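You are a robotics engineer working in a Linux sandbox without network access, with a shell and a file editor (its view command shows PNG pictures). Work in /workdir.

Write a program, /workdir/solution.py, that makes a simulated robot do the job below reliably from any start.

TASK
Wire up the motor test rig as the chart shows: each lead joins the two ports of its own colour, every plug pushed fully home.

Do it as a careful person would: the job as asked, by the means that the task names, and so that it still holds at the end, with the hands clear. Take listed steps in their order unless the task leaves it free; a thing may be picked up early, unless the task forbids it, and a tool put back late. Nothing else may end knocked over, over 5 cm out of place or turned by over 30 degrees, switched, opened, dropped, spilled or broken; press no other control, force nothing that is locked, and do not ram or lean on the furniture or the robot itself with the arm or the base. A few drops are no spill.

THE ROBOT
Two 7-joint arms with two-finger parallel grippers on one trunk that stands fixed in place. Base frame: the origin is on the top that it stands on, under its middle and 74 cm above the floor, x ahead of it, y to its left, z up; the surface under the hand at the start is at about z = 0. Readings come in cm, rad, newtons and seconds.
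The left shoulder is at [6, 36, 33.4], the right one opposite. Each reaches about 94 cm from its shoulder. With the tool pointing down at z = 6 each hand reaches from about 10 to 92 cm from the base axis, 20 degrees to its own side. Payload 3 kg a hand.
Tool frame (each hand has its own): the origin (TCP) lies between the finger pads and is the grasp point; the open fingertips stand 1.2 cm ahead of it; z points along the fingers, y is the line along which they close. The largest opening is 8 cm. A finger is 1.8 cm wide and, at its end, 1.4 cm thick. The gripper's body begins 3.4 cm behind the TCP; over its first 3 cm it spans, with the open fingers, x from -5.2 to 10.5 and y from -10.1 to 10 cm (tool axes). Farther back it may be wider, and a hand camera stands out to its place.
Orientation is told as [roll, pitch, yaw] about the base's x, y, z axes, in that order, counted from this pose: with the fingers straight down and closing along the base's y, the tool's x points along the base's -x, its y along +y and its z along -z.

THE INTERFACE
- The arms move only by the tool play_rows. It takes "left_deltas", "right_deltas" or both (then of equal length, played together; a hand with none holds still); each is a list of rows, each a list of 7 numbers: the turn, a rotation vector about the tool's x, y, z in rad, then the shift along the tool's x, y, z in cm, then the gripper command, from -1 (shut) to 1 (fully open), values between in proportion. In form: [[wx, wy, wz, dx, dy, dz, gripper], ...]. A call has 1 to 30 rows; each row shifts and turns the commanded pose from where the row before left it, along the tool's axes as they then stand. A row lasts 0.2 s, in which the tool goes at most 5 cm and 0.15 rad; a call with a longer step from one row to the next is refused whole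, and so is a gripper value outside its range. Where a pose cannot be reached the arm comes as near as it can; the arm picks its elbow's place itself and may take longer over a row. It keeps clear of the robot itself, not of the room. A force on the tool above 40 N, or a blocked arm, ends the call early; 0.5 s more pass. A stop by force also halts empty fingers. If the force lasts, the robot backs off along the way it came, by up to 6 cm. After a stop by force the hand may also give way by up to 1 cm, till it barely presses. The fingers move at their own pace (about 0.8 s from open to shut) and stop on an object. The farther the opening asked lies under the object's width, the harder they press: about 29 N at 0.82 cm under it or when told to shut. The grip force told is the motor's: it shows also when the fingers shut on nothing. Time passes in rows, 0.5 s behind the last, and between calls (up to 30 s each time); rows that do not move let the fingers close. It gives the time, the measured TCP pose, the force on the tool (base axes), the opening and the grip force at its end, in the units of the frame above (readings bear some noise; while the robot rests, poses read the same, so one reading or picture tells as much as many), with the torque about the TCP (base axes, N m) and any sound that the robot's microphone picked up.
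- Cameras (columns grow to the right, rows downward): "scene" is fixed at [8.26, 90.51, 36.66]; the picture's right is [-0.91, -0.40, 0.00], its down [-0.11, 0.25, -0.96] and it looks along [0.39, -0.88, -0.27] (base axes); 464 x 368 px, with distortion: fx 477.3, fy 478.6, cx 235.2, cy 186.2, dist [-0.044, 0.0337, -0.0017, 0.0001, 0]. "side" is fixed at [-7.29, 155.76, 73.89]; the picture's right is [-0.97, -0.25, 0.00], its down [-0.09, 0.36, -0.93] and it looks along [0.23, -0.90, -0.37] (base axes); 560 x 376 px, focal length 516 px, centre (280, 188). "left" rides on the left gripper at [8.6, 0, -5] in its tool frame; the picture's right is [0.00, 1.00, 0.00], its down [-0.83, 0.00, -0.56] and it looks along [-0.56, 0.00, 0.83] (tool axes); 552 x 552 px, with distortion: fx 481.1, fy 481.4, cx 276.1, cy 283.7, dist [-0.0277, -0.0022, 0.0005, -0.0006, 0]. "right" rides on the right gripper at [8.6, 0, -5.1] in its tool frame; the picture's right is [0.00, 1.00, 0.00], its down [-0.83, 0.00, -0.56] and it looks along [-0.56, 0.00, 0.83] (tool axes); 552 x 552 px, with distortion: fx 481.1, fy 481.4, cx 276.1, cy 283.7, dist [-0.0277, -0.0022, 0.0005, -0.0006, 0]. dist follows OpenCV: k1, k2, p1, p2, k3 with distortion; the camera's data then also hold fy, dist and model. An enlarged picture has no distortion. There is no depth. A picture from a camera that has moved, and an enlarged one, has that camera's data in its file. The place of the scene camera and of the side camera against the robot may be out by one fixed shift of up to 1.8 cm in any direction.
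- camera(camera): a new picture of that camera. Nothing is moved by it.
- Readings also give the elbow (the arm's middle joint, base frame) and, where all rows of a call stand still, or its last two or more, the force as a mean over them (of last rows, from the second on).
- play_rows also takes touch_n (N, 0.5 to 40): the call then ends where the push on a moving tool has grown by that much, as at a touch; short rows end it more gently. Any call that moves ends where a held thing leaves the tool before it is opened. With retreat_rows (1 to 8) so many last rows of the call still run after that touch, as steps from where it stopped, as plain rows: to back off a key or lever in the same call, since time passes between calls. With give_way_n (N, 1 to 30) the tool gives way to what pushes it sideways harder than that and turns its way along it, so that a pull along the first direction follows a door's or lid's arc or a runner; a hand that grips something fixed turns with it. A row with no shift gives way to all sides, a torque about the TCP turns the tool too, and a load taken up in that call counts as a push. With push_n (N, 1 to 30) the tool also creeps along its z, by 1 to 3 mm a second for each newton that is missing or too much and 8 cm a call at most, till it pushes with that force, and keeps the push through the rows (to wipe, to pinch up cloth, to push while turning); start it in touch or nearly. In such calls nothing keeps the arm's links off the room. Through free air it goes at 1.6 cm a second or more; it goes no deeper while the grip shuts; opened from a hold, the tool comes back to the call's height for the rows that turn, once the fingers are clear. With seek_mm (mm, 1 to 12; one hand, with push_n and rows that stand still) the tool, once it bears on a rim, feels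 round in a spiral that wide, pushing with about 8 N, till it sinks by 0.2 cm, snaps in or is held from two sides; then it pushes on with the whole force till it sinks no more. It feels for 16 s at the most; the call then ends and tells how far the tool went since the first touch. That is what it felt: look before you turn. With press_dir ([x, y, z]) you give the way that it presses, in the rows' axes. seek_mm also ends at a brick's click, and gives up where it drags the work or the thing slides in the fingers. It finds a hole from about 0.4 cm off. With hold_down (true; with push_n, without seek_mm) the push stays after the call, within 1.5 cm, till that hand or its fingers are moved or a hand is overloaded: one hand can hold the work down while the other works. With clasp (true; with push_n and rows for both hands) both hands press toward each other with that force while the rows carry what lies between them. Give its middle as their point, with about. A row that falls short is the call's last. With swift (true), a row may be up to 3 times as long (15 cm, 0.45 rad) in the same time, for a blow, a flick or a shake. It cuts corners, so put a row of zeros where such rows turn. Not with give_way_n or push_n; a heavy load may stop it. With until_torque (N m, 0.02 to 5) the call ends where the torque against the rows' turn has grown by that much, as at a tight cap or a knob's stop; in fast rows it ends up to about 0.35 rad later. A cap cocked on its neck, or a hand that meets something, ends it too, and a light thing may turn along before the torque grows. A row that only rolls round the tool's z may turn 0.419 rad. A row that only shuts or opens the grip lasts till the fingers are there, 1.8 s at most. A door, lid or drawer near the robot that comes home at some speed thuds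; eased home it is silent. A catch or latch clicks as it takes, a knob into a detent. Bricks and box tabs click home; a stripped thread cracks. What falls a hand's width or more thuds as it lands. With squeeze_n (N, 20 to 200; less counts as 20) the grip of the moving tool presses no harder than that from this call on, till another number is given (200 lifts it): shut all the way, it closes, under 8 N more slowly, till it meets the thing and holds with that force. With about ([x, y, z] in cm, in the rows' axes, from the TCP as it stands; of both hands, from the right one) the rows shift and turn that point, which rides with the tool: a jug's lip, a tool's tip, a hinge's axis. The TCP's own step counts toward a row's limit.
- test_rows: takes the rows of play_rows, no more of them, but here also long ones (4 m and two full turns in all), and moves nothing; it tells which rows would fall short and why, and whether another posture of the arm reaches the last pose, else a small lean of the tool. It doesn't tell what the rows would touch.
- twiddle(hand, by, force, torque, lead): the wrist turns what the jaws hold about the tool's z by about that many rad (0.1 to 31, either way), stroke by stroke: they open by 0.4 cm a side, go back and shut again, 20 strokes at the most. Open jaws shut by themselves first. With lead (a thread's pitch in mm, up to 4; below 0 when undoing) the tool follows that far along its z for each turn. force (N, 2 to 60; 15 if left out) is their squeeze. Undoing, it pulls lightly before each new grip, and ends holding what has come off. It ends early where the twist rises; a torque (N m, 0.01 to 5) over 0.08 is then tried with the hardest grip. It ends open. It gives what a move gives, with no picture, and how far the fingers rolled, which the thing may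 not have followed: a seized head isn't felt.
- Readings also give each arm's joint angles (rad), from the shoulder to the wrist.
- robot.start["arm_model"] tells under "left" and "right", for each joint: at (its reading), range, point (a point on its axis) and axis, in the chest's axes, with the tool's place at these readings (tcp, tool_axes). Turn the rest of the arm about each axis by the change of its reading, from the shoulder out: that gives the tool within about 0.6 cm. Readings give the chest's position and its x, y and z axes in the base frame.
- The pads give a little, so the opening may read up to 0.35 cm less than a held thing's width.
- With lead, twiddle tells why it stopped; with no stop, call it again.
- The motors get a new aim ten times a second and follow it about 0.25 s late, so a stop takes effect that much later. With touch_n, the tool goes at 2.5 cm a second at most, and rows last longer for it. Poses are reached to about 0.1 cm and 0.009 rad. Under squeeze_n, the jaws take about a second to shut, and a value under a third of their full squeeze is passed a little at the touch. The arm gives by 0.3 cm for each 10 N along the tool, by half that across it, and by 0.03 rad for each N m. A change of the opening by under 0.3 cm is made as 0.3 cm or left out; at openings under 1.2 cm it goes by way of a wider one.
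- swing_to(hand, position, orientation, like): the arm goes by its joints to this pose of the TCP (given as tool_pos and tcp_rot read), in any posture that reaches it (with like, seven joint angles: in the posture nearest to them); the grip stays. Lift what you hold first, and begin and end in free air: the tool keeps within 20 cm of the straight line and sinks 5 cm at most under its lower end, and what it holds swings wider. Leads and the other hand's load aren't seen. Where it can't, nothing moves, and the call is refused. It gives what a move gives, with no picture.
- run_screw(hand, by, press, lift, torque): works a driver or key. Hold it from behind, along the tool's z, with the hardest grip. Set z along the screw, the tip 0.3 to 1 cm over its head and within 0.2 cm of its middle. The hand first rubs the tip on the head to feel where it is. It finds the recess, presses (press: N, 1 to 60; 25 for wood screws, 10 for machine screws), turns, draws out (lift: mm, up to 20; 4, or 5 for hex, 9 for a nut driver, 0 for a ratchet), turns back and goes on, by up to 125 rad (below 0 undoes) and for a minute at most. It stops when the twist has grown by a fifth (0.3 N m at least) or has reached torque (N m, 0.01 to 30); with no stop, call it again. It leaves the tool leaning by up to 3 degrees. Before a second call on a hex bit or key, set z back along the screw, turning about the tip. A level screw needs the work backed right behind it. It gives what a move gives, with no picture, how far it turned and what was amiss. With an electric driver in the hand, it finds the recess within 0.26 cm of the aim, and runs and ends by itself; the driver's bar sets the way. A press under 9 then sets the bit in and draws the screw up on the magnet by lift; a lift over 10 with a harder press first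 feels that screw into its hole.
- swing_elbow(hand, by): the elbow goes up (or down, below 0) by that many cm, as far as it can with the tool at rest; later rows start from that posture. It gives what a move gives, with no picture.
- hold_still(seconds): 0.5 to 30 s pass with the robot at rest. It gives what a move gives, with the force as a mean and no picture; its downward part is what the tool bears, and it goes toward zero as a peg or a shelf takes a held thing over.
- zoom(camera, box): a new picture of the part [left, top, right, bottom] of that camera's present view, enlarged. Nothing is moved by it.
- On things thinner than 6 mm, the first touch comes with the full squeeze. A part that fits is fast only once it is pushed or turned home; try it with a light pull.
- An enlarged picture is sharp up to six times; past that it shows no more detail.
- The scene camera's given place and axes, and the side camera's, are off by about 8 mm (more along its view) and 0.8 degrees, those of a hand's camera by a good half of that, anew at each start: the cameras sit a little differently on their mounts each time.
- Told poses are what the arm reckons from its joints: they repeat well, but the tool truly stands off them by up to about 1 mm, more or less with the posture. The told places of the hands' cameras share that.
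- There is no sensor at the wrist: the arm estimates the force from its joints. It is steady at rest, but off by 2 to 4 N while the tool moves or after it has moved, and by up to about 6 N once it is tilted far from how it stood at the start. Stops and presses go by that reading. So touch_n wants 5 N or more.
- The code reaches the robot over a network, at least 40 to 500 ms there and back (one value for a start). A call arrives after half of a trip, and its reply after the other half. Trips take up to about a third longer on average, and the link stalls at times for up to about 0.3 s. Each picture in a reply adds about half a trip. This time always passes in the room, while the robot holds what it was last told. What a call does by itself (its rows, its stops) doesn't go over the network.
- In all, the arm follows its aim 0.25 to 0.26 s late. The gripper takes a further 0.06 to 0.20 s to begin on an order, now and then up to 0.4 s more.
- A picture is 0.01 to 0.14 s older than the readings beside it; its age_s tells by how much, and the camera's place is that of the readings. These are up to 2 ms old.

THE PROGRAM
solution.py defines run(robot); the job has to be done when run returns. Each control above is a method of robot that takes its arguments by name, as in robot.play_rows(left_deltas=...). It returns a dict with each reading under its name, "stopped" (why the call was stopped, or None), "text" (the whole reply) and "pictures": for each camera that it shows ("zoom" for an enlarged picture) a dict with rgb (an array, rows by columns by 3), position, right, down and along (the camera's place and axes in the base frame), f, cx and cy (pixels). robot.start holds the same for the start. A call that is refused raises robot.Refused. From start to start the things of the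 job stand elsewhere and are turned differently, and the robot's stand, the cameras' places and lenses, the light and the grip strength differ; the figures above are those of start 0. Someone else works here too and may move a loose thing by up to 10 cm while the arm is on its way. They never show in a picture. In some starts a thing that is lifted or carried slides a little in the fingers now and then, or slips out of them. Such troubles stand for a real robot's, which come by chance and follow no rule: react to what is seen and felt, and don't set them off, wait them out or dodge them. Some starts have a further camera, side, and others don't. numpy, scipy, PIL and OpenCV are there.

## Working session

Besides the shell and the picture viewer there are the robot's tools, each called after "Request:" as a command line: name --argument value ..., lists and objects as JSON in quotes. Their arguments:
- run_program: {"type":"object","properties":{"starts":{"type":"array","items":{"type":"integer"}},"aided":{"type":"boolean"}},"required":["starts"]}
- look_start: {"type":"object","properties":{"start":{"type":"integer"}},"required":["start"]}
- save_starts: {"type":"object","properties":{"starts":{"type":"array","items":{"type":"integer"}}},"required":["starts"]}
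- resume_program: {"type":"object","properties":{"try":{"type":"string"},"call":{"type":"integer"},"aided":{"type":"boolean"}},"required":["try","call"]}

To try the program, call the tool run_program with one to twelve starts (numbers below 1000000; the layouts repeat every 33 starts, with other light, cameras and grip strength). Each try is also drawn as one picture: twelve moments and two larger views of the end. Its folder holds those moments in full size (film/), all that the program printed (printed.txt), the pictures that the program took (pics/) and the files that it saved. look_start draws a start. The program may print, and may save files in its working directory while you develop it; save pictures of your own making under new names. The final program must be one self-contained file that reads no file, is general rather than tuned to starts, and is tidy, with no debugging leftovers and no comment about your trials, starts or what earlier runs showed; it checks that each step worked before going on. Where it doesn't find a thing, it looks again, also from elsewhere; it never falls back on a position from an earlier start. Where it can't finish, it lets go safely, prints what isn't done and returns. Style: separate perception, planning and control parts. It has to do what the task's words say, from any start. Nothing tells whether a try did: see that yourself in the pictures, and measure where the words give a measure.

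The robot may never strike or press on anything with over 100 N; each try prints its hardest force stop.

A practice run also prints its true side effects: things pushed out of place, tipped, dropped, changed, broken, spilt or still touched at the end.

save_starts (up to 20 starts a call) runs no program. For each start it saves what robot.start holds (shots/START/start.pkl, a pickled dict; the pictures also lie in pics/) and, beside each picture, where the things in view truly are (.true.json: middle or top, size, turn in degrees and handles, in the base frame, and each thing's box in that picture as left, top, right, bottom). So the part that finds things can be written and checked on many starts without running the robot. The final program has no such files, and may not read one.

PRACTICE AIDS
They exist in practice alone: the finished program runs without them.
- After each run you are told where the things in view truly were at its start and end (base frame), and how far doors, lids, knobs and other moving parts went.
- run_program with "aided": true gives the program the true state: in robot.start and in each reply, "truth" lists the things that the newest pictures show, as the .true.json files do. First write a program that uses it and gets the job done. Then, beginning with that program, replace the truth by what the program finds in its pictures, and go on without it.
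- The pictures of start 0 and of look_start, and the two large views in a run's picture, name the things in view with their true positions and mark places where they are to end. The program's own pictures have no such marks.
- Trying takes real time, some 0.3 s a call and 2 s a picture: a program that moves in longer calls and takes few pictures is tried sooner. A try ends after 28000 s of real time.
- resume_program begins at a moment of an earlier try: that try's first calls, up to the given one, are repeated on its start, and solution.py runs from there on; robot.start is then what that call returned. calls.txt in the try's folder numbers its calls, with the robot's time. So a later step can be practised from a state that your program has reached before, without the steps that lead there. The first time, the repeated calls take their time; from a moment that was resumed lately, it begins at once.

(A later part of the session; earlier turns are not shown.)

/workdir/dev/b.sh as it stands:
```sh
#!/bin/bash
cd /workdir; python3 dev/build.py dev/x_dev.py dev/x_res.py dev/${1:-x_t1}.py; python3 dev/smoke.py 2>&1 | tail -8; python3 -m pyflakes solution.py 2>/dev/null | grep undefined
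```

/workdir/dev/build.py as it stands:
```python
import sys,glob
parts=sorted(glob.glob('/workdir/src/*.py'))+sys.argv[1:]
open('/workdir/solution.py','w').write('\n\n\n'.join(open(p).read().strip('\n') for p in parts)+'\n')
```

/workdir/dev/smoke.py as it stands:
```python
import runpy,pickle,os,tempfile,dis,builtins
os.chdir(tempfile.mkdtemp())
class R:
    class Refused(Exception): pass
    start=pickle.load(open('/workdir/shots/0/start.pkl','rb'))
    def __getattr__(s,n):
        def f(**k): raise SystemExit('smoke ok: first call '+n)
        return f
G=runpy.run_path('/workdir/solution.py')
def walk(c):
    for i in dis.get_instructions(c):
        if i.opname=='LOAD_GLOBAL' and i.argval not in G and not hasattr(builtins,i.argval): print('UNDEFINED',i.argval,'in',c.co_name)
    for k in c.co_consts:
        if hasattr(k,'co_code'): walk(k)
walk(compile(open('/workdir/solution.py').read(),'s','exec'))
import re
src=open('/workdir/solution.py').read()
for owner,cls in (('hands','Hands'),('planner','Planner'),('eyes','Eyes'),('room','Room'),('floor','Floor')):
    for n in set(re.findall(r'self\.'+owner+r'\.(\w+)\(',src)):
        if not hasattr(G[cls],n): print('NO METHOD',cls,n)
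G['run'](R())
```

```bash
cd /workdir && wc -l src/*.py && dev/b.sh 2>&1 | tail -5
```

```text
   120 src/a_geometry.py
    63 src/b_things.py
    77 src/c_vision.py
   113 src/d1_rig.py
   127 src/d2_colours.py
   264 src/d3_plugs.py
   128 src/e_arm.py
   196 src/f_room.py
   537 src/g_plans.py
   127 src/h1_hands.py
    36 src/h2_eyes.py
   594 src/i_job.py
  2382 total
smoke ok: first call play_rows
```

```bash
cd /workdir && cat src/i_job.py
```

```text
# =============================================================================
# The job
# =============================================================================

# The leans about the tool's axes, in degrees, through which a binding blade is rocked.
ROCKING = ((0, 4, 0), (0, -4, 0), (3, 0, 3), (-3, 0, -3), (0, 9, 0), (0, -9, 0), (-3, 0, 5), (3, 0, -5), (0, 0, 0))

# How far a plug may be off its hold (as in PlugShape.nudge) once it has been taken, carried, or pushed.
TAKEN, CARRIED, PUSHED = (0.15, 0.1, 0.2, 0.01, 0.08), (0.02, 0.1, 0.1, 0.01, 0.04), (0.08, 0.1, 0.35, 0.01, 0.15)


class Job:
    ROUNDS, ATTEMPTS = 3, 6

    def __init__(self, robot):
        self.hands, self.room, self.floor = Hands(robot), Room(), Floor()
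        self.planner = Planner(robot.start, self.room, self.floor)
        self.arms = self.planner.arms
        self.eyes = Eyes(self.hands, self.arms)
        self.rigs = {}          # the rig's pose as each arm reckons it
        self.ports = {}         # colour: its two ports, the outer one first
        self.spots = {}         # colour: where its lead was last seen or left
        self.loads = {}         # hand: what it holds

    def wire_up(self):
        self.study_rig()
        self.survey()
        for _ in range(self.ROUNDS):
            for colour in COLOURS:
                self.wire(colour)
            self.attempt("ports", self.check_ports)
            if all(map(self.wired, COLOURS)):
                break

    def wired(self, colour):
        return all(port in self.room.seated for port in self.ports[colour])

    def wire(self, colour):
        """Plug in both ends of a lead, starting a plug anew after each trouble."""
        troubles = 0
        while not self.wired(colour) and troubles < self.ATTEMPTS:
            worked = self.attempt(f"{colour} lead", self.connect, self.errand(colour))
            troubles += not worked
            if self.hands.pops or not worked:
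                self.attempt("ports", self.check_ports)

    def attempt(self, subject, step, *arguments):
        """Tells whether the step worked; if not, the hands are empty and back again."""
        try:
            step(*arguments)
            return True
        except Trouble as trouble:
            print(f"{subject}: {trouble}")
            self.recover()
            return False

    def errand(self, colour):
        first, second = sorted(self.ports[colour], key=lambda port: port in self.room.seated)
        return self.planner.errand(PlugShape(colour), first, second if second in self.room.seated else None)

    def connect(self, errand):
        try:
            giver = self.pick_up(errand)
        except NoGrasp as trouble:
            self.rearrange(errand, trouble.plug)
            raise
        self.hand_over(giver, errand)
        self.plug_in(other(giver), errand)

    def rearrange(self, errand, plug):
        """Lay a lead whose plugs cannot be taken down anew; if need be, unplug its other end for that."""
        shape, picks = errand.shape, []
        if errand.anchor is None:
            picks, plug = self.planner.pinches(self.planner.on_lead(shape, plug)), None
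        elif plug is not None:
            picks = self.planner.pinches(self.planner.at_plug(shape, plug))
        if shape.colour in self.spots:
            self.planner.note_mishap(self.spots[shape.colour])
        if picks:
            self.pinch_up(errand, picks[0], plug)
            self.set_down(picks[0].hand)
            self.rest(picks[0].hand)
        elif errand.anchor is not None:
            self.plug_in(*self.unplug(shape, errand.anchor_port))

    def recover(self):
        """Put down what is still held, and bring both hands back."""
        for hand in sorted(HANDS, key=lambda hand: hand in self.loads):
            for step in (self.set_down, self.let_go, self.rest):
                try:
                    step(hand)
                except Trouble as trouble:
                    print(trouble)

    # --- moving ------------------------------------------------------------------------------------

    def go(self, hand, joints, load=None):
        """Swing to the posture, planning anew where the arm leaves its way; tells whether it got there."""
        arm = self.arms[hand]
        if np.abs(self.hands.joints(hand) - joints).max() < 0.02:
            return True
        for _ in range(3):
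            way = self.planner.route(hand, self.hands.state(), joints, load)
            if way is None:
                break
            if all(self.hands.swing(hand, arm, posture) for posture in way):
                return True
            if self.hands.is_at(hand, arm.poses(joints[None])[0]):
                return True
        return False

    def go_to_any(self, hand, poses, dislike=0.0):
        joints, _, cost = self.planner.approaches(hand, np.array(poses), self.hands.width(hand),
                                                  near=self.hands.joints(hand))
        cost = cost + dislike
        cost[~self.planner.clear_of_partner(hand, joints, 8, self.hands.joints(other(hand)))] = np.inf
        return any(self.go(hand, joints[i]) for i in np.argsort(cost)[:3] if np.isfinite(cost[i]))

    def rest(self, hand):
        """Bring the arm back; where it finds no way, it first draws the hand back."""
        for _ in range(4):
            if self.go(hand, self.planner.rests[hand]):
                return
            self.hands.touch(hand, self.planner.retreat(hand, self.hands.state()), 12, 0.5)
        raise Trouble(f"the {hand} arm found no way back")

    def look_at(self, hand, point, distance):
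        ways = np.array(list(itertools.product((0, -40, 40, -80, 80), (0, -14, 12)))) * DEG
        poses = [viewing_pose(point, distance, yaw, STRAIGHT_DOWN + lean) for yaw, lean in ways]
        return self.go_to_any(hand, poses, np.abs(ways) @ (0.3, 4))

    # --- getting to know the bench -----------------------------------------------------------------

    def study_rig(self):
        for hand in HANDS:
            pose = self.hands.pose(hand)
            self.hands.slide(hand, shifted(pose, max(36 - pose[2, 3], 0.1) * UP), 4)
        self.rest("right")
        for place in ((35, 3, 0), (25, 12, 0), (40, 18, 0), (35, -12, 0), (20, -5, 0)):
            if self.look_at("left", np.array(place), 44):
                self.room.rig = find_rig(self.eyes.view("left"))
                if self.room.rig is not None:
                    break
        else:
            raise Trouble("the rig was not found")
        for hand in HANDS:
            self.study_camera(hand)
            self.rest(hand)

    def study_camera(self, hand):
        """See the ports from several sides, to learn the camera's mount and colours and the rig's pose."""
        middle, views = apply(self.room.rig, (-3.5, 3, 2.6)), []
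        for distance, yaw, pitch in ((38, 0, 34), (27, 0, 5), (27, 50, 5), (27, 95, 0), (27, 95, 28), (27, 140, 30)):
            if self.go_to_any(hand, [viewing_pose(middle, distance + more, -self.arms[hand].side * yaw * DEG, pitch * DEG)
                                     for more in (0, 6)], (0, 1)):
                views.append(self.eyes.view(hand))
        self.eyes.mounts[hand], self.rigs[hand] = calibrate(views, self.room.rig)
        self.room.rig = self.rigs[hand]
        self.eyes.palettes[hand] = palette = Palette(views[0], self.room.rig)
        names = [palette.port_colour(views[0], place) for place in apply(self.room.rig, PORT_PLACES)]
        if all(names.count(colour) == 2 for colour in COLOURS):
            outward = np.argsort(-length(PORT_PLACES - (0, 3, 0)))
            self.ports = {colour: [port for port in outward if names[port] == colour] for colour in COLOURS}
            self.room.pairs = list(self.ports.values())

    def survey(self):
        """Look the whole bench over for the chart and the loose leads."""
        views = []
        for hand in HANDS:
            for x, y in ((15, 19), (40, 22)):
                if self.look_at(hand, np.array([x, self.arms[hand].side * y, 0]), 46):
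                    views.append(self.eyes.view(hand))
                    self.floor.take_in(views[-1], self.room)
            self.rest(hand)
        if self.room.chart is None:
            self.room.chart = find_chart(self.floor)
        for colour in COLOURS:
            shape = PlugShape(colour)
            if not any(port in self.room.seated for port in self.ports[colour]):
                found = distinct([plug for view in views for plug in find_plugs(view, shape, self.room)], shape)
                places = [shape.centre(plug) for _, plug in found[:1]] + [p for p, _ in self.floor.strands(colour)]
                self.spots.update({colour: place for place in places[:1]})

    def check_ports(self):
        """See which ports hold a plug, and push on the plugs that may not be home."""
        self.hands.pops, self.room.rig, views = 0, self.rigs["left"], []
        self.rest("right")
        self.hands.fingers("left", 8)
        middle = apply(self.room.rig, (-3.5, 4, 3))
        for yaw in np.array((0, -50, -100)) * DEG:
            if self.go_to_any("left", [viewing_pose(middle, far, yaw, 0) for far in (29, 35)], (0, 1)):
                views.append(self.eyes.view("left"))
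        self.rest("left")
        for colour, ports in self.ports.items():
            shape = PlugShape(colour)
            for port in ports if views else ():
                rise, fit = standing_plug(views, self.rigs["left"], port, shape)
                if fit == 0:
                    self.note_empty(shape, port)
                elif rise > 0.4 if port in self.room.seated else fit > 0.55:
                    self.push_again(shape, port, rise)

    def note_empty(self, shape, port):
        if port in self.room.seated:
            print(f"{shape.colour} lead: a plug is out of its port again")
            self.spots[shape.colour] = self.room.port(port) + 4 * self.room.seated.pop(port)

    # --- taking a lead up --------------------------------------------------------------------------

    def look_for(self, errand):
        """Look for the lead's loose plugs from one place after another. Each time that there seem to be
        some, gives the hand that sees them and each (score, pose)."""
        shape = errand.shape
        for attempt in range(3):
            if attempt == 2 and errand.anchor is None or shape.colour not in self.spots:
                self.survey()
            spot = self.spots.get(shape.colour, self.room.port(errand.port))
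            if errand.anchor is not None and attempt:
                spot = errand.anchor + (3 - 2 * attempt) * 5 * np.cross(UP, unit(spot - errand.anchor))
            hand = "left" if spot[1] > 0 else "right"
            self.rest(other(hand))
            self.hands.fingers(hand, 8)
            if self.look_at(hand, spot * (1, 1, 0), 34 + 5 * attempt):
                view = self.eyes.view(hand)
                self.floor.take_in(view, self.room)
                found = [(score, plug) for score, plug in find_plugs(view, shape, self.room)
                         if errand.anchor is None or length(plug[:3, 3] - errand.anchor) < CABLE_LENGTH + 3]
                if found:
                    yield hand, found[:2]

    def look_from_side(self, hand, shape, plug):
        """A close view of a lying plug from its side, in a list that is empty if there is no way to one."""
        middle, yaw = shape.centre(plug), np.arctan2(plug[1, 2], plug[0, 2])
        ways = np.array(list(itertools.product((-90, 90), (0, -25, 25, -50, 50), (0, 10), (26, 33))))
        poses = np.array([viewing_pose(middle, far, yaw + (side + off) * DEG, pitch * DEG)
                          for side, off, pitch, far in ways])
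        rays = middle + np.arange(2, 14, 2)[:, None, None] * unit((poses @ CAMERA)[:, :3, 3] - middle)
        hidden = 5 * (self.room.distance(rays).min(0) < 0.5) + (self.room.loop_distance(rays).min(0) < 0)
        found = self.go_to_any(hand, poses, np.abs(ways) @ (0, 0.03, 0.08, 0.08) + hidden)
        return [self.eyes.close_view(hand, middle + UP, 10)] if found else []

    def loose_plugs(self, errand):
        """The lead's loose plugs that a closer look confirms, the handiest first, each with its views."""
        shape, confirmed = errand.shape, False
        for hand, found in self.look_for(errand):
            found = ranked((min((pick.cost for pick in self.planner.picks(shape, plug)), default=50) - 5 * score,
                            plug, self.eyes.close_view(hand, shape.centre(plug), 10)) for score, plug in found)
            for _, plug, above in found:
                views = [above] + self.look_from_side(hand, shape, plug)
                plug, fit = locate_resting_plug(views, shape, plug, self.room)
                if fit > 0.58:
                    confirmed = True
                    yield plug, views
            if confirmed:
                return

    def choose_pick(self, errand):
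        """The best grasp, with its plug, the roll of that plug's blade, and the side to which the cable bends."""
        shape = errand.shape
        stuck = None
        for plug, views in self.loose_plugs(errand):
            stuck, self.spots[shape.colour] = plug, shape.centre(plug)
            roll = turn("z", resting_roll(views, shape, plug) if shape.keyed else 0)
            curl = self.floor.curl(shape, plug) * (errand.anchor is None)
            for pick in self.planner.useful_picks(errand, plug @ roll, curl):
                return pick, plug, roll, curl
        raise NoGrasp("no loose plug was found" if stuck is None else "no plug can be taken where it lies", stuck)

    def pick_up(self, errand):
        """Take a plug by its front end, across the fingers; tells with which hand."""
        shape = errand.shape
        pick, plug, roll, curl = self.choose_pick(errand)
        with self.planner.venture(pick.pose[:3, 3]):
            self.hover(pick)
            near = self.eyes.close_view(pick.hand, shape.points(plug, 2.0)[0], 7)
            plug, (fit,) = fit_plug([near], [1e-3], shape, plug, (0.03, 0.3, 0.2, 0.1, 0.02))
            if fit < 0.4:
                raise Trouble("the plug is not where it was seen")
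            for play in (0.06, -0.1):
                pose = self.planner.front_grasp(shape, plug, *pick.way, play)
                if pose is not None:
                    break
            else:
                raise Trouble("there is no room for the fingers")
            self.grasp(pick.hand, pose, PICK_OPENING, (0.8, 1.35))
        hold = centred(inverse(self.hands.pose(pick.hand)) @ plug @ roll)
        self.take_up(pick.hand, Load(shape, hold, errand.anchor, curl @ pose[:3, :3]))
        return pick.hand

    def pinch_up(self, errand, pick, plug):
        """Take a lead by any part of it, or close to the plug if that is given."""
        with self.planner.venture(pick.pose[:3, 3]):
            self.hover(pick)
            self.grasp(pick.hand, pick.pose, PINCH_OPENING, (0.15, 1.6))
< truncated lines 295-314 >
...lf.planner.standing_grasps(shape, port)[:4]:
            self.rest(other(hand))
            self.hands.fingers(hand, RELEASE_OPENING + 1)
            if self.go(hand, way.hover):
                self.room.rig = self.rigs[hand]
                return hand, grip, way.roll
        raise Trouble("there is no way to the plug in its port")

    def hover(self, pick):
        self.rest(other(pick.hand))
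        self.hands.fingers(pick.hand, PICK_OPENING + 1.5)
        if not self.go(pick.hand, pick.hover):
            raise Trouble("there is no way to the lead")

    def grasp(self, hand, pose, opening, widths, slow=1.4):
        """Come in along the fingers and shut them; what they hold has to be as wide as expected."""
        self.hands.opening[hand] = opening
        self.hands.slide(hand, backed(pose, slow), 1.2)
        self.hands.touch(hand, pose, 12, 0.25)
        if length((self.hands.pose(hand) - pose)[:3, 3]) > 0.4:
            raise Trouble("something is in the fingers' way")
        self.hands.fingers(hand, 0)
        if not widths[0] < self.hands.width(hand) < widths[1]:
            raise Trouble("the grasp missed")

    def take_up(self, hand, load, toward=np.zeros(3)):
        self.loads[hand] = load
        self.floor.forget(load.shape.colour)
        pose = self.hands.pose(hand)
        _, top, _ = self.planner.lift(hand, self.hands.joints(hand), pose, load, toward)
        rise = min(top[2, 3] - pose[2, 3], 3)
        self.hands.trace(hand, [shifted(pose, rise * UP), top], 1.5)

    # --- passing a plug on -------------------------------------------------------------------------

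    def hand_over(self, giver, errand):
        """Pass the plug to the other hand, which takes it from behind, pointing along the fingers."""
        shape, taker, load = errand.shape, other(giver), self.loads[giver]
        grip, insertions = self.planner.takers_grip(taker, errand)
        for meeting in self.planner.meetings(giver, self.hands.joints(giver), load, errand, grip, insertions)[:6]:
            if self.go(giver, meeting.giving, load):
                self.hands.fingers(taker, TAKE_OPENING)
                if self.go(taker, meeting.hover):
                    break
        else:
            raise Trouble("the hands cannot meet")
        view = self.eyes.grip_view(taker, giver, shape.centre(load.hold), 7)
        seen, fit = track_plug(view, 0.1, shape, load.hold, (0.2, 0.02, 0.15, 0.02, 0.15))
        pose = self.hands.pose(giver) @ (seen if fit > 0.5 else load.hold) @ turn("z", meeting.roll) @ inverse(grip)
        self.grasp(taker, pose, TAKE_OPENING, (0.8, 1.35))
        hold = grip @ turn("z", -meeting.roll if shape.keyed else 0)
        self.loads = {taker: Load(shape, hold, load.anchor, meeting.curl, meeting.outlet)}
        self.hands.fingers(giver, PICK_OPENING + 1)
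        self.hands.slide(giver, backed(self.hands.pose(giver), HOVER))
        self.rest(giver)
        self.measure_hold(taker)

    def measure_hold(self, hand, spread=TAKEN, least_fit=0.25):
        """See how the plug sits in the fingers; tells how far the camera has it beside their middle."""
        load, shape = self.loads[hand], self.loads[hand].shape
        view = self.eyes.grip_view(hand, hand, shape.points(load.hold, 1.8)[0], 5)
        hold, fit = track_plug(view, 0.03, PlugShape(shape.colour, load.hold), load.hold, spread)
        if shape.keyed:
            blade, blade_fit = track_blade([view], shape, hold)
            hold, fit = (blade, blade_fit) if blade_fit > 0.6 else (hold, fit)
        hold = hold if fit > 0.4 else load.hold
        if fit < least_fit or hold[2, 2] < np.cos(20 * DEG):
            raise Trouble("the plug sits badly in the fingers")
        load.hold = centred(hold)
        return hold[1, 3]

    # --- plugging in and putting down --------------------------------------------------------------

    def plug_in(self, hand, errand):
        shape, load, self.room.rig = errand.shape, self.loads[hand], self.rigs[hand]
        ways = self.planner.insertions(hand, errand, load.hold, (0, np.pi) if shape.keyed else ROLLS,
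                                       self.hands.joints(hand), load.curl)
        way = self.lay_down(hand, errand, ways) if load.anchor is None else self.go_over_port(hand, ways)
        (self.push_blade_home if shape.keyed else self.push_pin_home)(hand, errand, way.roll)
        self.room.seated[errand.port] = BEARINGS[bearing_of(self.hands.pose(hand)[:3, :3] @ load.curl)]
        del self.loads[hand]
        self.hands.relax(hand)
        self.hands.fingers(hand, RELEASE_OPENING)
        self.hands.back(hand, 2)
        self.push_on_shoulder(hand, shape, errand.port, load.outlet)

    def push_again(self, shape, port, rise):
        self.room.seated.setdefault(port, np.zeros(3))
        hand = self.go_over_plug(shape, port)[0]
        self.push_on_shoulder(hand, shape, port, np.sign(self.room.seated[port] @ self.hands.pose(hand)[:3, 0]), rise)

    def push_on_shoulder(self, hand, shape, port, outlet, rise=0.0):
        """Push a plug fully home with the fingertips on its shoulder, feel that it is, and leave it."""
        seat = seated_pose(self.room.rig, port, shape)
        axes = (inverse(seat) @ self.hands.pose(hand))[:2, :2]
        home = seat @ turn("z", np.arctan2(-axes[0, 1], axes[1, 1])) @ inverse(inline_hold(shape, -SHOULDER_GAP))
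        self.hands.opening[hand] = RELEASE_OPENING
        self.hands.play(hand, straight(self.hands.pose(hand), shifted(home, (0.45 + rise) * UP), 0.7))
        self.hands.fingers(hand, NECK_OPENING)
        for force in (12, 20):
            self.hands.press(hand, force)
            height = (self.hands.pose(hand) - home)[2, 3]
            if height < 0.12:
                break
        self.note_height(port, height)
        self.hands.relax(hand)
        self.let_go(hand, outlet)
        self.rest(hand)

    def note_height(self, port, height):
        pass

    def go_over_port(self, hand, ways):
        """Go to the first of the insertions to which there is a way, and give it."""
        for way in ways[:4]:
            if self.go(hand, way.hover, self.loads[hand]):
                return way
        raise Trouble("there is no way to the port")

    def lay_down(self, hand, errand, ways):
        """Go to the port so that the lead's other plug comes to lie beside the rig; gives the insertion."""
        load = self.loads[hand]
        for first, poses, way in itertools.islice(self.planner.lay_downs(hand, errand, ways, load.curl), 4):
            if self.go(hand, first, load):
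                out = unit((poses[0] - way.pose)[:3, 3] * (1, 1, 0))
                self.hands.trace(hand, poses[1:], 1.2)
                self.planner.note_laying(errand.port, out)
                self.spots[load.shape.colour] = self.room.port(errand.port) + 12 * out
                return way
        raise Trouble("there is no way to lay the lead down")

    def push_pin_home(self, hand, errand, roll):
        """Line the pin up with its hole, feel for that, and push till the plug snaps in."""
        load, shape, port = self.loads[hand], errand.shape, self.room.port(errand.port)
        seat = seated_pose(self.room.rig, errand.port, shape) @ turn("z", roll)
        favoured = unit((self.spots[shape.colour] - port if load.anchor is None else port - load.anchor) * (1, 1, 0))
        for tried, shifts in zip(range(4), self.planner.entries(errand, load, seat @ inverse(load.hold), favoured)):
            self.hands.slide(hand, shifted(seat @ inverse(load.hold), (shape.pin + 2.5) * UP), 1.0)
            aside = self.measure_hold(hand, PUSHED, 0.66) if tried else self.measure_hold(hand, CARRIED)
            tool = shifted(seat, self.disc_offset(hand, port)) @ inverse(shifted(load.hold, (0, aside, 0)))
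            self.hands.trace(hand, [shifted(tool, by) for by in shifts], 0.6)
            snapped = self.hands.press(hand, 10, seek_mm=4)
            *astray, height = (self.hands.pose(hand) - tool)[:3, 3]
            if -0.2 < height < shape.pin - 0.25 and length(np.array(astray)) < 0.45:
                if snapped or self.twist_home(hand) or self.grip_anew(hand, seat) and self.twist_home(hand):
                    return
            self.hands.relax(hand)
        self.hands.shift(hand, 3 * UP)
        raise Trouble("the plug did not snap in")

    def disc_offset(self, hand, place):
        """By how much the hand's camera has a port off its place; nothing, where it is not clearly seen."""
        offset = locate_discs(self.eyes.close_view(hand, place, 5), place[None], 0.2)[0] - place
        return offset if length(offset) < 0.3 else np.zeros(3)

    def twist_home(self, hand):
        """Push on a pin that has entered its hole, twisting it to and fro if it binds; tells whether it snapped in."""
        if self.hands.ease_in(hand, 24):
            return True
        tip = self.loads[hand].hold[:3, 3]
        spins = self.planner.twisting(hand, self.hands.joints(hand), self.hands.pose(hand), tip)
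        return any(self.hands.rock(hand, 25, spins, tip) for _ in range(2))

    def grip_anew(self, hand, seat):
        """Take a plug that has slid in the fingers straight again; tells whether it stood in its hole for that."""
        load = self.loads[hand]
        self.hands.relax(hand)
        if not self.hands.is_caught(hand):
            return False
        load.hold = make_pose(load.hold[2, 3] * UP)
        home = seat @ inverse(load.hold)
        self.hands.fingers(hand, RELEASE_OPENING)
        self.hands.slide(hand, shifted(home, max((self.hands.pose(hand) - home)[2, 3], 0.3) * UP), 0.3)
        self.hands.fingers(hand, 0)
        return True

    def push_blade_home(self, hand, errand, roll):
        """Line the blade up with its slot, tap about for that, and push till the plug snaps in."""
        for _ in range(4):
            mouth = self.line_up_blade(hand, errand, roll)
            if self.tap_for_slot(hand, mouth) and self.rock_home(hand):
                return
            self.hands.relax(hand)
            self.hands.shift(hand, 3.5 * UP)
            self.measure_hold(hand, PUSHED)
        raise Trouble("the plug did not snap in")

    def line_up_blade(self, hand, errand, roll):
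        """Measure the blade in the fingers against several backgrounds, and the port from close by.
        Gives the plug's pose with its tip in the slot's mouth."""
        load, shape, views = self.loads[hand], errand.shape, []
        mouth = shifted(seated_pose(self.room.rig, errand.port, shape), shape.pin * UP)
        for height in (7.5, 5, 2.5):
            self.hands.slide(hand, shifted(mouth @ turn("z", roll) @ inverse(load.hold), height * UP))
            views.append(self.eyes.grip_view(hand, hand, load.hold[:3, 3], 4))
        hold, fit = track_blade(views, shape, load.hold)
        load.hold = hold if fit > 0.58 else load.hold
        self.hands.shift(hand, 1.5 * UP)
        ways = [way for half in (0, np.pi)
                for way in self.planner.insertions(hand, errand, load.hold, [roll + half], self.hands.joints(hand))]
        mouth = mouth @ turn("z", self.go_over_port(hand, ways).roll)
        self.hands.slide(hand, shifted(mouth @ inverse(load.hold), 2.5 * UP))
        return shifted(mouth, self.disc_offset(hand, mouth[:3, 3]))

    def tap(self, hand, plug):
        """Set the held plug down lightly at this pose; gives where it came to rest."""
        load, now = self.loads[hand], self.hands.pose(hand)
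        goal = plug @ inverse(load.hold)
        self.hands.trace(hand, [shifted(now, ((goal - now)[2, 3] + 0.5) * UP), shifted(goal, 0.5 * UP),
                                shifted(goal, 0.3 * UP)], 0.7)
        self.hands.touch(hand, shifted(goal, -0.9 * UP), 7, 0.08)
        return self.hands.pose(hand) @ load.hold

    def tap_for_slot(self, hand, mouth):
        """Tap till the blade sinks into the slot; tells whether it did.

        The picture leaves the tip's place open along the line of sight, which a tap beside the slot settles."""
        load, search = self.loads[hand], SlotSearch(mouth)
        tip = self.tap(hand, shifted(mouth @ make_pose((0, 0.6, 0)), 0.3 * UP))[:3, 3]
        sight = tip - (self.hands.pose(hand) @ CAMERA)[:3, 3]
        load.hold = shifted(load.hold, (mouth[2, 3] - tip[2]) * sight / sight[2] @ self.hands.pose(hand)[:3, :3])
        for _ in range(9):
            plug = self.tap(hand, search.best())
            if plug[2, 3] < mouth[2, 3] - 0.22:
                return True
            search.rule_out(plug)
        return False

    def rock_home(self, hand):
        """Push on a blade that has entered its slot, rocking it where it binds; tells whether it snapped in."""
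        tip, leaning = self.loads[hand].hold[:3, 3], np.zeros(3)
        snapped = self.hands.heard("snap") or self.hands.ease_in(hand, 24)
        for lean in np.array(ROCKING) * DEG:
            if snapped:
                break
            snapped, leaning = self.hands.rock(hand, 24, [(lean - leaning) / 5] * 5, tip), lean
        return snapped or self.hands.press(hand, 30, seek_mm=1)

    def set_down(self, hand):
        """Lay what the hand holds on a bare part of the table, and let go of it there."""
        load = self.loads.pop(hand, None)
        if load is None:
            return
        self.spots[load.shape.colour] = self.hands.pose(hand)[:3, 3]
        if self.hands.width(hand) > 0.12:
            self.take_up(hand, load)
            del self.loads[hand]
            for first, poses in itertools.islice(self.planner.set_downs(hand, self.hands.joints(hand), load), 4):
                if self.go(hand, first, load):
                    self.spots[load.shape.colour] = (0.3 * poses[0] + 0.7 * poses[-1])[:3, 3]
                    self.hands.trace(hand, poses[1:], 1.2)
                    break
            self.let_go(hand, load.outlet)

    def let_go(self, hand, outlet=0):
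        """Open the fingers a little, and draw them off the plug and its cable."""
        if self.hands.opening[hand] > 5 or np.abs(self.hands.joints(hand) - self.planner.rests[hand]).max() < 0.1:
            return
        self.hands.fingers(hand, max(self.hands.opening[hand], RELEASE_OPENING))
        self.hands.back(hand, 2.2)
        opening, way = self.planner.withdrawal(hand, self.hands.joints(hand), self.hands.pose(hand), outlet)
        self.hands.fingers(hand, opening)
        self.hands.play(hand, way)
        self.hands.fingers(hand, 6)


def centred(hold):
    """The hold once the fingers have pressed the plug into their middle plane."""
    along = hold[:3, 2]
    return shifted(tilted(hold, np.cross(along, unit(along * (1, 0, 1)))), (0, -hold[1, 3], 0))


def run(robot):
    job = Job(robot)
    try:
        job.wire_up()
    except Trouble as trouble:
        print(trouble)
        job.recover()
    missing = [colour for colour in COLOURS if not job.ports or not job.wired(colour)]
    print(f"Not wired: {', '.join(missing)}." if missing else "All leads are wired.")
```

```bash
cd /workdir && sed -n 290,318p src/i_job.py; cat src/h1_hands.py src/h2_eyes.py
```

```text
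    def pinch_up(self, errand, pick, plug):
        """Take a lead by any part of it, or close to the plug if that is given."""
        with self.planner.venture(pick.pose[:3, 3]):
            self.hover(pick)
            self.grasp(pick.hand, pick.pose, PINCH_OPENING, (0.15, 1.6))
        hold = make_pose((0, 0, 0.9)) @ turn("y", 90 * DEG) if plug is None else centred(inverse(pick.pose) @ plug)
        self.take_up(pick.hand, Load(errand.shape, hold, errand.anchor))

    def unplug(self, shape, port):
        """Draw a plug out of its port again; gives the hand that holds it and the errand back."""
        hand, grip, roll = self.go_over_plug(shape, port)
        seat = seated_pose(self.room.rig, port, shape)
        pose = seat @ turn("z", roll) @ inverse(grip)
        self.grasp(hand, pose, RELEASE_OPENING, (0.8, 1.35), 2.3)
        curl = self.room.seated.pop(port) @ pose[:3, :3]
        self.loads[hand] = load = Load(shape, inverse(pose) @ seat, None, curl, np.sign(curl[0]))
        self.hands.shift(hand, 2.5 * UP, 0.25)
        self.hands.pops = 0
        self.take_up(hand, load, 0.8 * (self.spots[shape.colour] - self.room.port(port)) * (1, 1, 0))
        return hand, self.planner.errand(shape, port, None)

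    def go_over_plug(self, shape, port):
        """Bring a hand over a plug in its port, so that the cable will run out between the fingers.
        Gives the hand, its grip to be, and its roll about the plug."""
        for _, hand, grip, way in self.planner.standing_grasps(shape, port)[:4]:
            self.rest(other(hand))
            self.hands.fingers(hand, RELEASE_OPENING + 1)
            if self.go(hand, way.hover):
                self.room.rig = self.rigs[hand]
# =============================================================================
# Control
# =============================================================================

ARM_GIVE = np.array([0.015, 0.015, 0.03])       # cm for each newton on a tool that points down


class Hands:
    """The robot's calls, with its latest readings and the hands' commanded openings."""

    def __init__(self, robot):
        self.robot = robot
        self.reading = robot.start
        self.opening = {hand: 8.0 for hand in HANDS}
        self.pops = 0           # how often a plug was heard to come out

    def call(self, tool, **arguments):
        self.reading = getattr(self.robot, tool)(**arguments)
        self.pops += self.heard("pop")

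    def pose(self, hand):
        roll, pitch, yaw = self.reading[hand + "_tcp_rot"]
        return tool_pose(self.reading[hand + "_tool_pos"], yaw, pitch, roll)

    def joints(self, hand):
        return np.array(self.reading[hand + "_joint angles"])

    def width(self, hand):
        return self.reading[hand + "_grip_width"]

    def force(self, hand):
        return np.array(self.reading[hand + "_ft_force"])

    def state(self):
        return {hand: (self.joints(hand), self.width(hand)) for hand in HANDS}

    def heard(self, sound):
        return any(line.startswith("heard") and sound in line for line in self.reading["text"].splitlines())

    def play(self, hand, poses, **options):
        """Lead the tool through the poses; tells why it was stopped, if it was."""
        steps = inverse(np.concatenate([self.pose(hand)[None], poses[:-1]])) @ poses
        rows = np.column_stack([Rotation.from_matrix(steps[:, :3, :3]).as_rotvec(), steps[:, :3, 3],
                                np.full(len(steps), self.opening[hand] / 4 - 1)])
        rows[:, :6] = rows[:, :6].round(6)
        for first in range(0, len(rows), 30):
            self.call("play_rows", **{hand + "_deltas": rows[first:first + 30].tolist()}, **options)
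            if self.reading["stopped"]:
                break
        return self.reading["stopped"]

    def slide(self, hand, goal, step=2.5):
        self.trace(hand, [goal], step)

    def trace(self, hand, corners, step):
        """Go straight from corner to corner; the last has to be reached."""
        stopped = self.play(hand, chained([self.pose(hand), *corners], step))
        if stopped or not self.is_at(hand, corners[-1]):
            raise Trouble(f"the {hand} hand did not get there ({stopped or 'out of reach'})")

    def is_at(self, hand, pose):
        return length((self.pose(hand) - pose)[:3, 3]) < 0.6 and angle_between(self.pose(hand), pose) < 0.06

    def shift(self, hand, by, step=1.0):
        """Move the tool by so much, as far as it goes."""
        self.play(hand, straight(self.pose(hand), shifted(self.pose(hand), by), step))

    def back(self, hand, distance):
        self.shift(hand, -distance * self.pose(hand)[:3, 2])

    def stand(self, hand, rows=1, **options):
        return self.play(hand, np.array([self.pose(hand)] * rows), **options)

    def fingers(self, hand, opening):
        if opening != self.opening[hand] or abs(opening - self.width(hand)) > 0.3:
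            self.opening[hand] = opening
            self.stand(hand)

    def press(self, hand, force, rows=2, **options):
        """Push straight down till the force is reached; tells whether a plug snapped in."""
        self.stand(hand, rows, push_n=force, press_dir=(-self.pose(hand)[2, :3]).tolist(), **options)
        return self.heard("snap")

    def ease_in(self, hand, force):
        """Press, and give way sideways so that the plug does not bind."""
        return self.press(hand, force, 8, give_way_n=2)

    def relax(self, hand):
        """Give way to the force on the tool, by as much as the arm has been bent by it."""
        self.play(hand, shifted(self.pose(hand), self.force(hand) * ARM_GIVE)[None])

    def is_caught(self, hand):
        """Whether what the hand holds resists small moves to both sides."""
        across, forces = self.pose(hand)[:3, 1], []
        for by in (0.3, -0.6, 0.3):
            self.shift(hand, by * across, 0.15)
            forces.append(self.force(hand) @ across)
        return forces[1] - forces[0] > 12

    def touch(self, hand, goal, force, step):
        """Go slowly toward the goal till the hand meets something."""
        self.play(hand, straight(self.pose(hand), goal, step), touch_n=force)

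    def rock(self, hand, force, spins, pivot):
        """Keep pushing while the tool makes small turns about a point in its frame; tells whether a plug snapped in."""
        rows = [[*spin, 0, 0, 0, self.opening[hand] / 4 - 1] for spin in np.vstack([spins, np.zeros((3, 3))]).tolist()]
        self.call("play_rows", **{hand + "_deltas": rows}, push_n=force, about=pivot.tolist())
        return self.heard("snap")

    def swing(self, hand, arm, joints):
        """Go to the posture by the joints; where the robot declines that, lead the tool along the same way.
        Tells whether the arm came to about that posture."""
        poses = arm.poses(joint_line(self.joints(hand), joints))
        try:
            self.call("swing_to", hand=hand, position=poses[-1, :3, 3].tolist(), like=joints.tolist(),
                      orientation=Rotation.from_matrix(poses[-1, :3, :3] @ TOOL_DOWN).as_euler("xyz").tolist())
        except self.robot.Refused:
            self.play(hand, chained([self.pose(hand), *poses[1:]], 3))
        if self.reading["stopped"]:
            raise Trouble(f"the {hand} arm was stopped ({self.reading['stopped']})")
        return self.is_at(hand, poses[-1]) and np.abs(self.joints(hand) - joints).max() < 0.3

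    def picture(self, hand):
        return self.robot.camera(camera=hand)["pictures"][hand]

    def enlarged(self, hand, box):
        return self.robot.zoom(camera=hand, box=[int(round(v)) for v in box])["pictures"]["zoom"]
class Eyes:
    """The hands' cameras, with what is known of their mounts and colours."""

    def __init__(self, hands, arms):
        self.hands, self.arms = hands, arms
        self.lenses = {hand: View(hands.reading["pictures"][hand]) for hand in HANDS}
        self.fittings = {hand: inverse(hands.pose(hand)) @ self.lenses[hand].told for hand in HANDS}
        self.mounts = {hand: np.eye(4) for hand in HANDS}
        self.palettes = dict.fromkeys(HANDS)

    def robot_balls(self, hand):
        """The hand's fingers and the other arm, which its camera may see."""
        partner, width = other(hand), self.hands.width(hand)
        fingers = finger_balls(width) + (0, 0, 0, 0.3 * (width > 5))
        centres, radii = self.arms[partner].balls(self.hands.joints(partner)[None], self.hands.width(partner))
        return np.vstack([centres[0], apply(self.hands.pose(hand), fingers[:, :3])]), np.r_[radii, fingers[:, 3]]

    def view(self, hand):
        return View(self.hands.picture(hand), self.mounts[hand], self.robot_balls(hand), self.palettes[hand])

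    def close_view(self, hand, point, size):
        """An enlarged picture of a region `size` wide around the point."""
        lens = self.lenses[hand]
        lens.pose = self.hands.pose(hand) @ self.fittings[hand] @ self.mounts[hand]
        bounds = np.array(lens.image.shape[1::-1])
        half = np.clip(lens.scale(point) * size / 2, bounds[0] / 12, bounds.min() / 2)
        middle = np.clip(lens.project(point), half, bounds - half)
        picture = self.hands.enlarged(hand, np.r_[middle - half, middle + half])
        return View(picture, self.mounts[hand], self.robot_balls(hand), self.palettes[hand], size)

    def grip_view(self, hand, holder, point, size):
        """A close view of what the holder has in its fingers; the point and the view are in that tool's frame."""
        tool = self.hands.pose(holder)
        view = self.close_view(hand, apply(tool, point), size)
        view.pose = inverse(tool) @ view.pose
        return view
```

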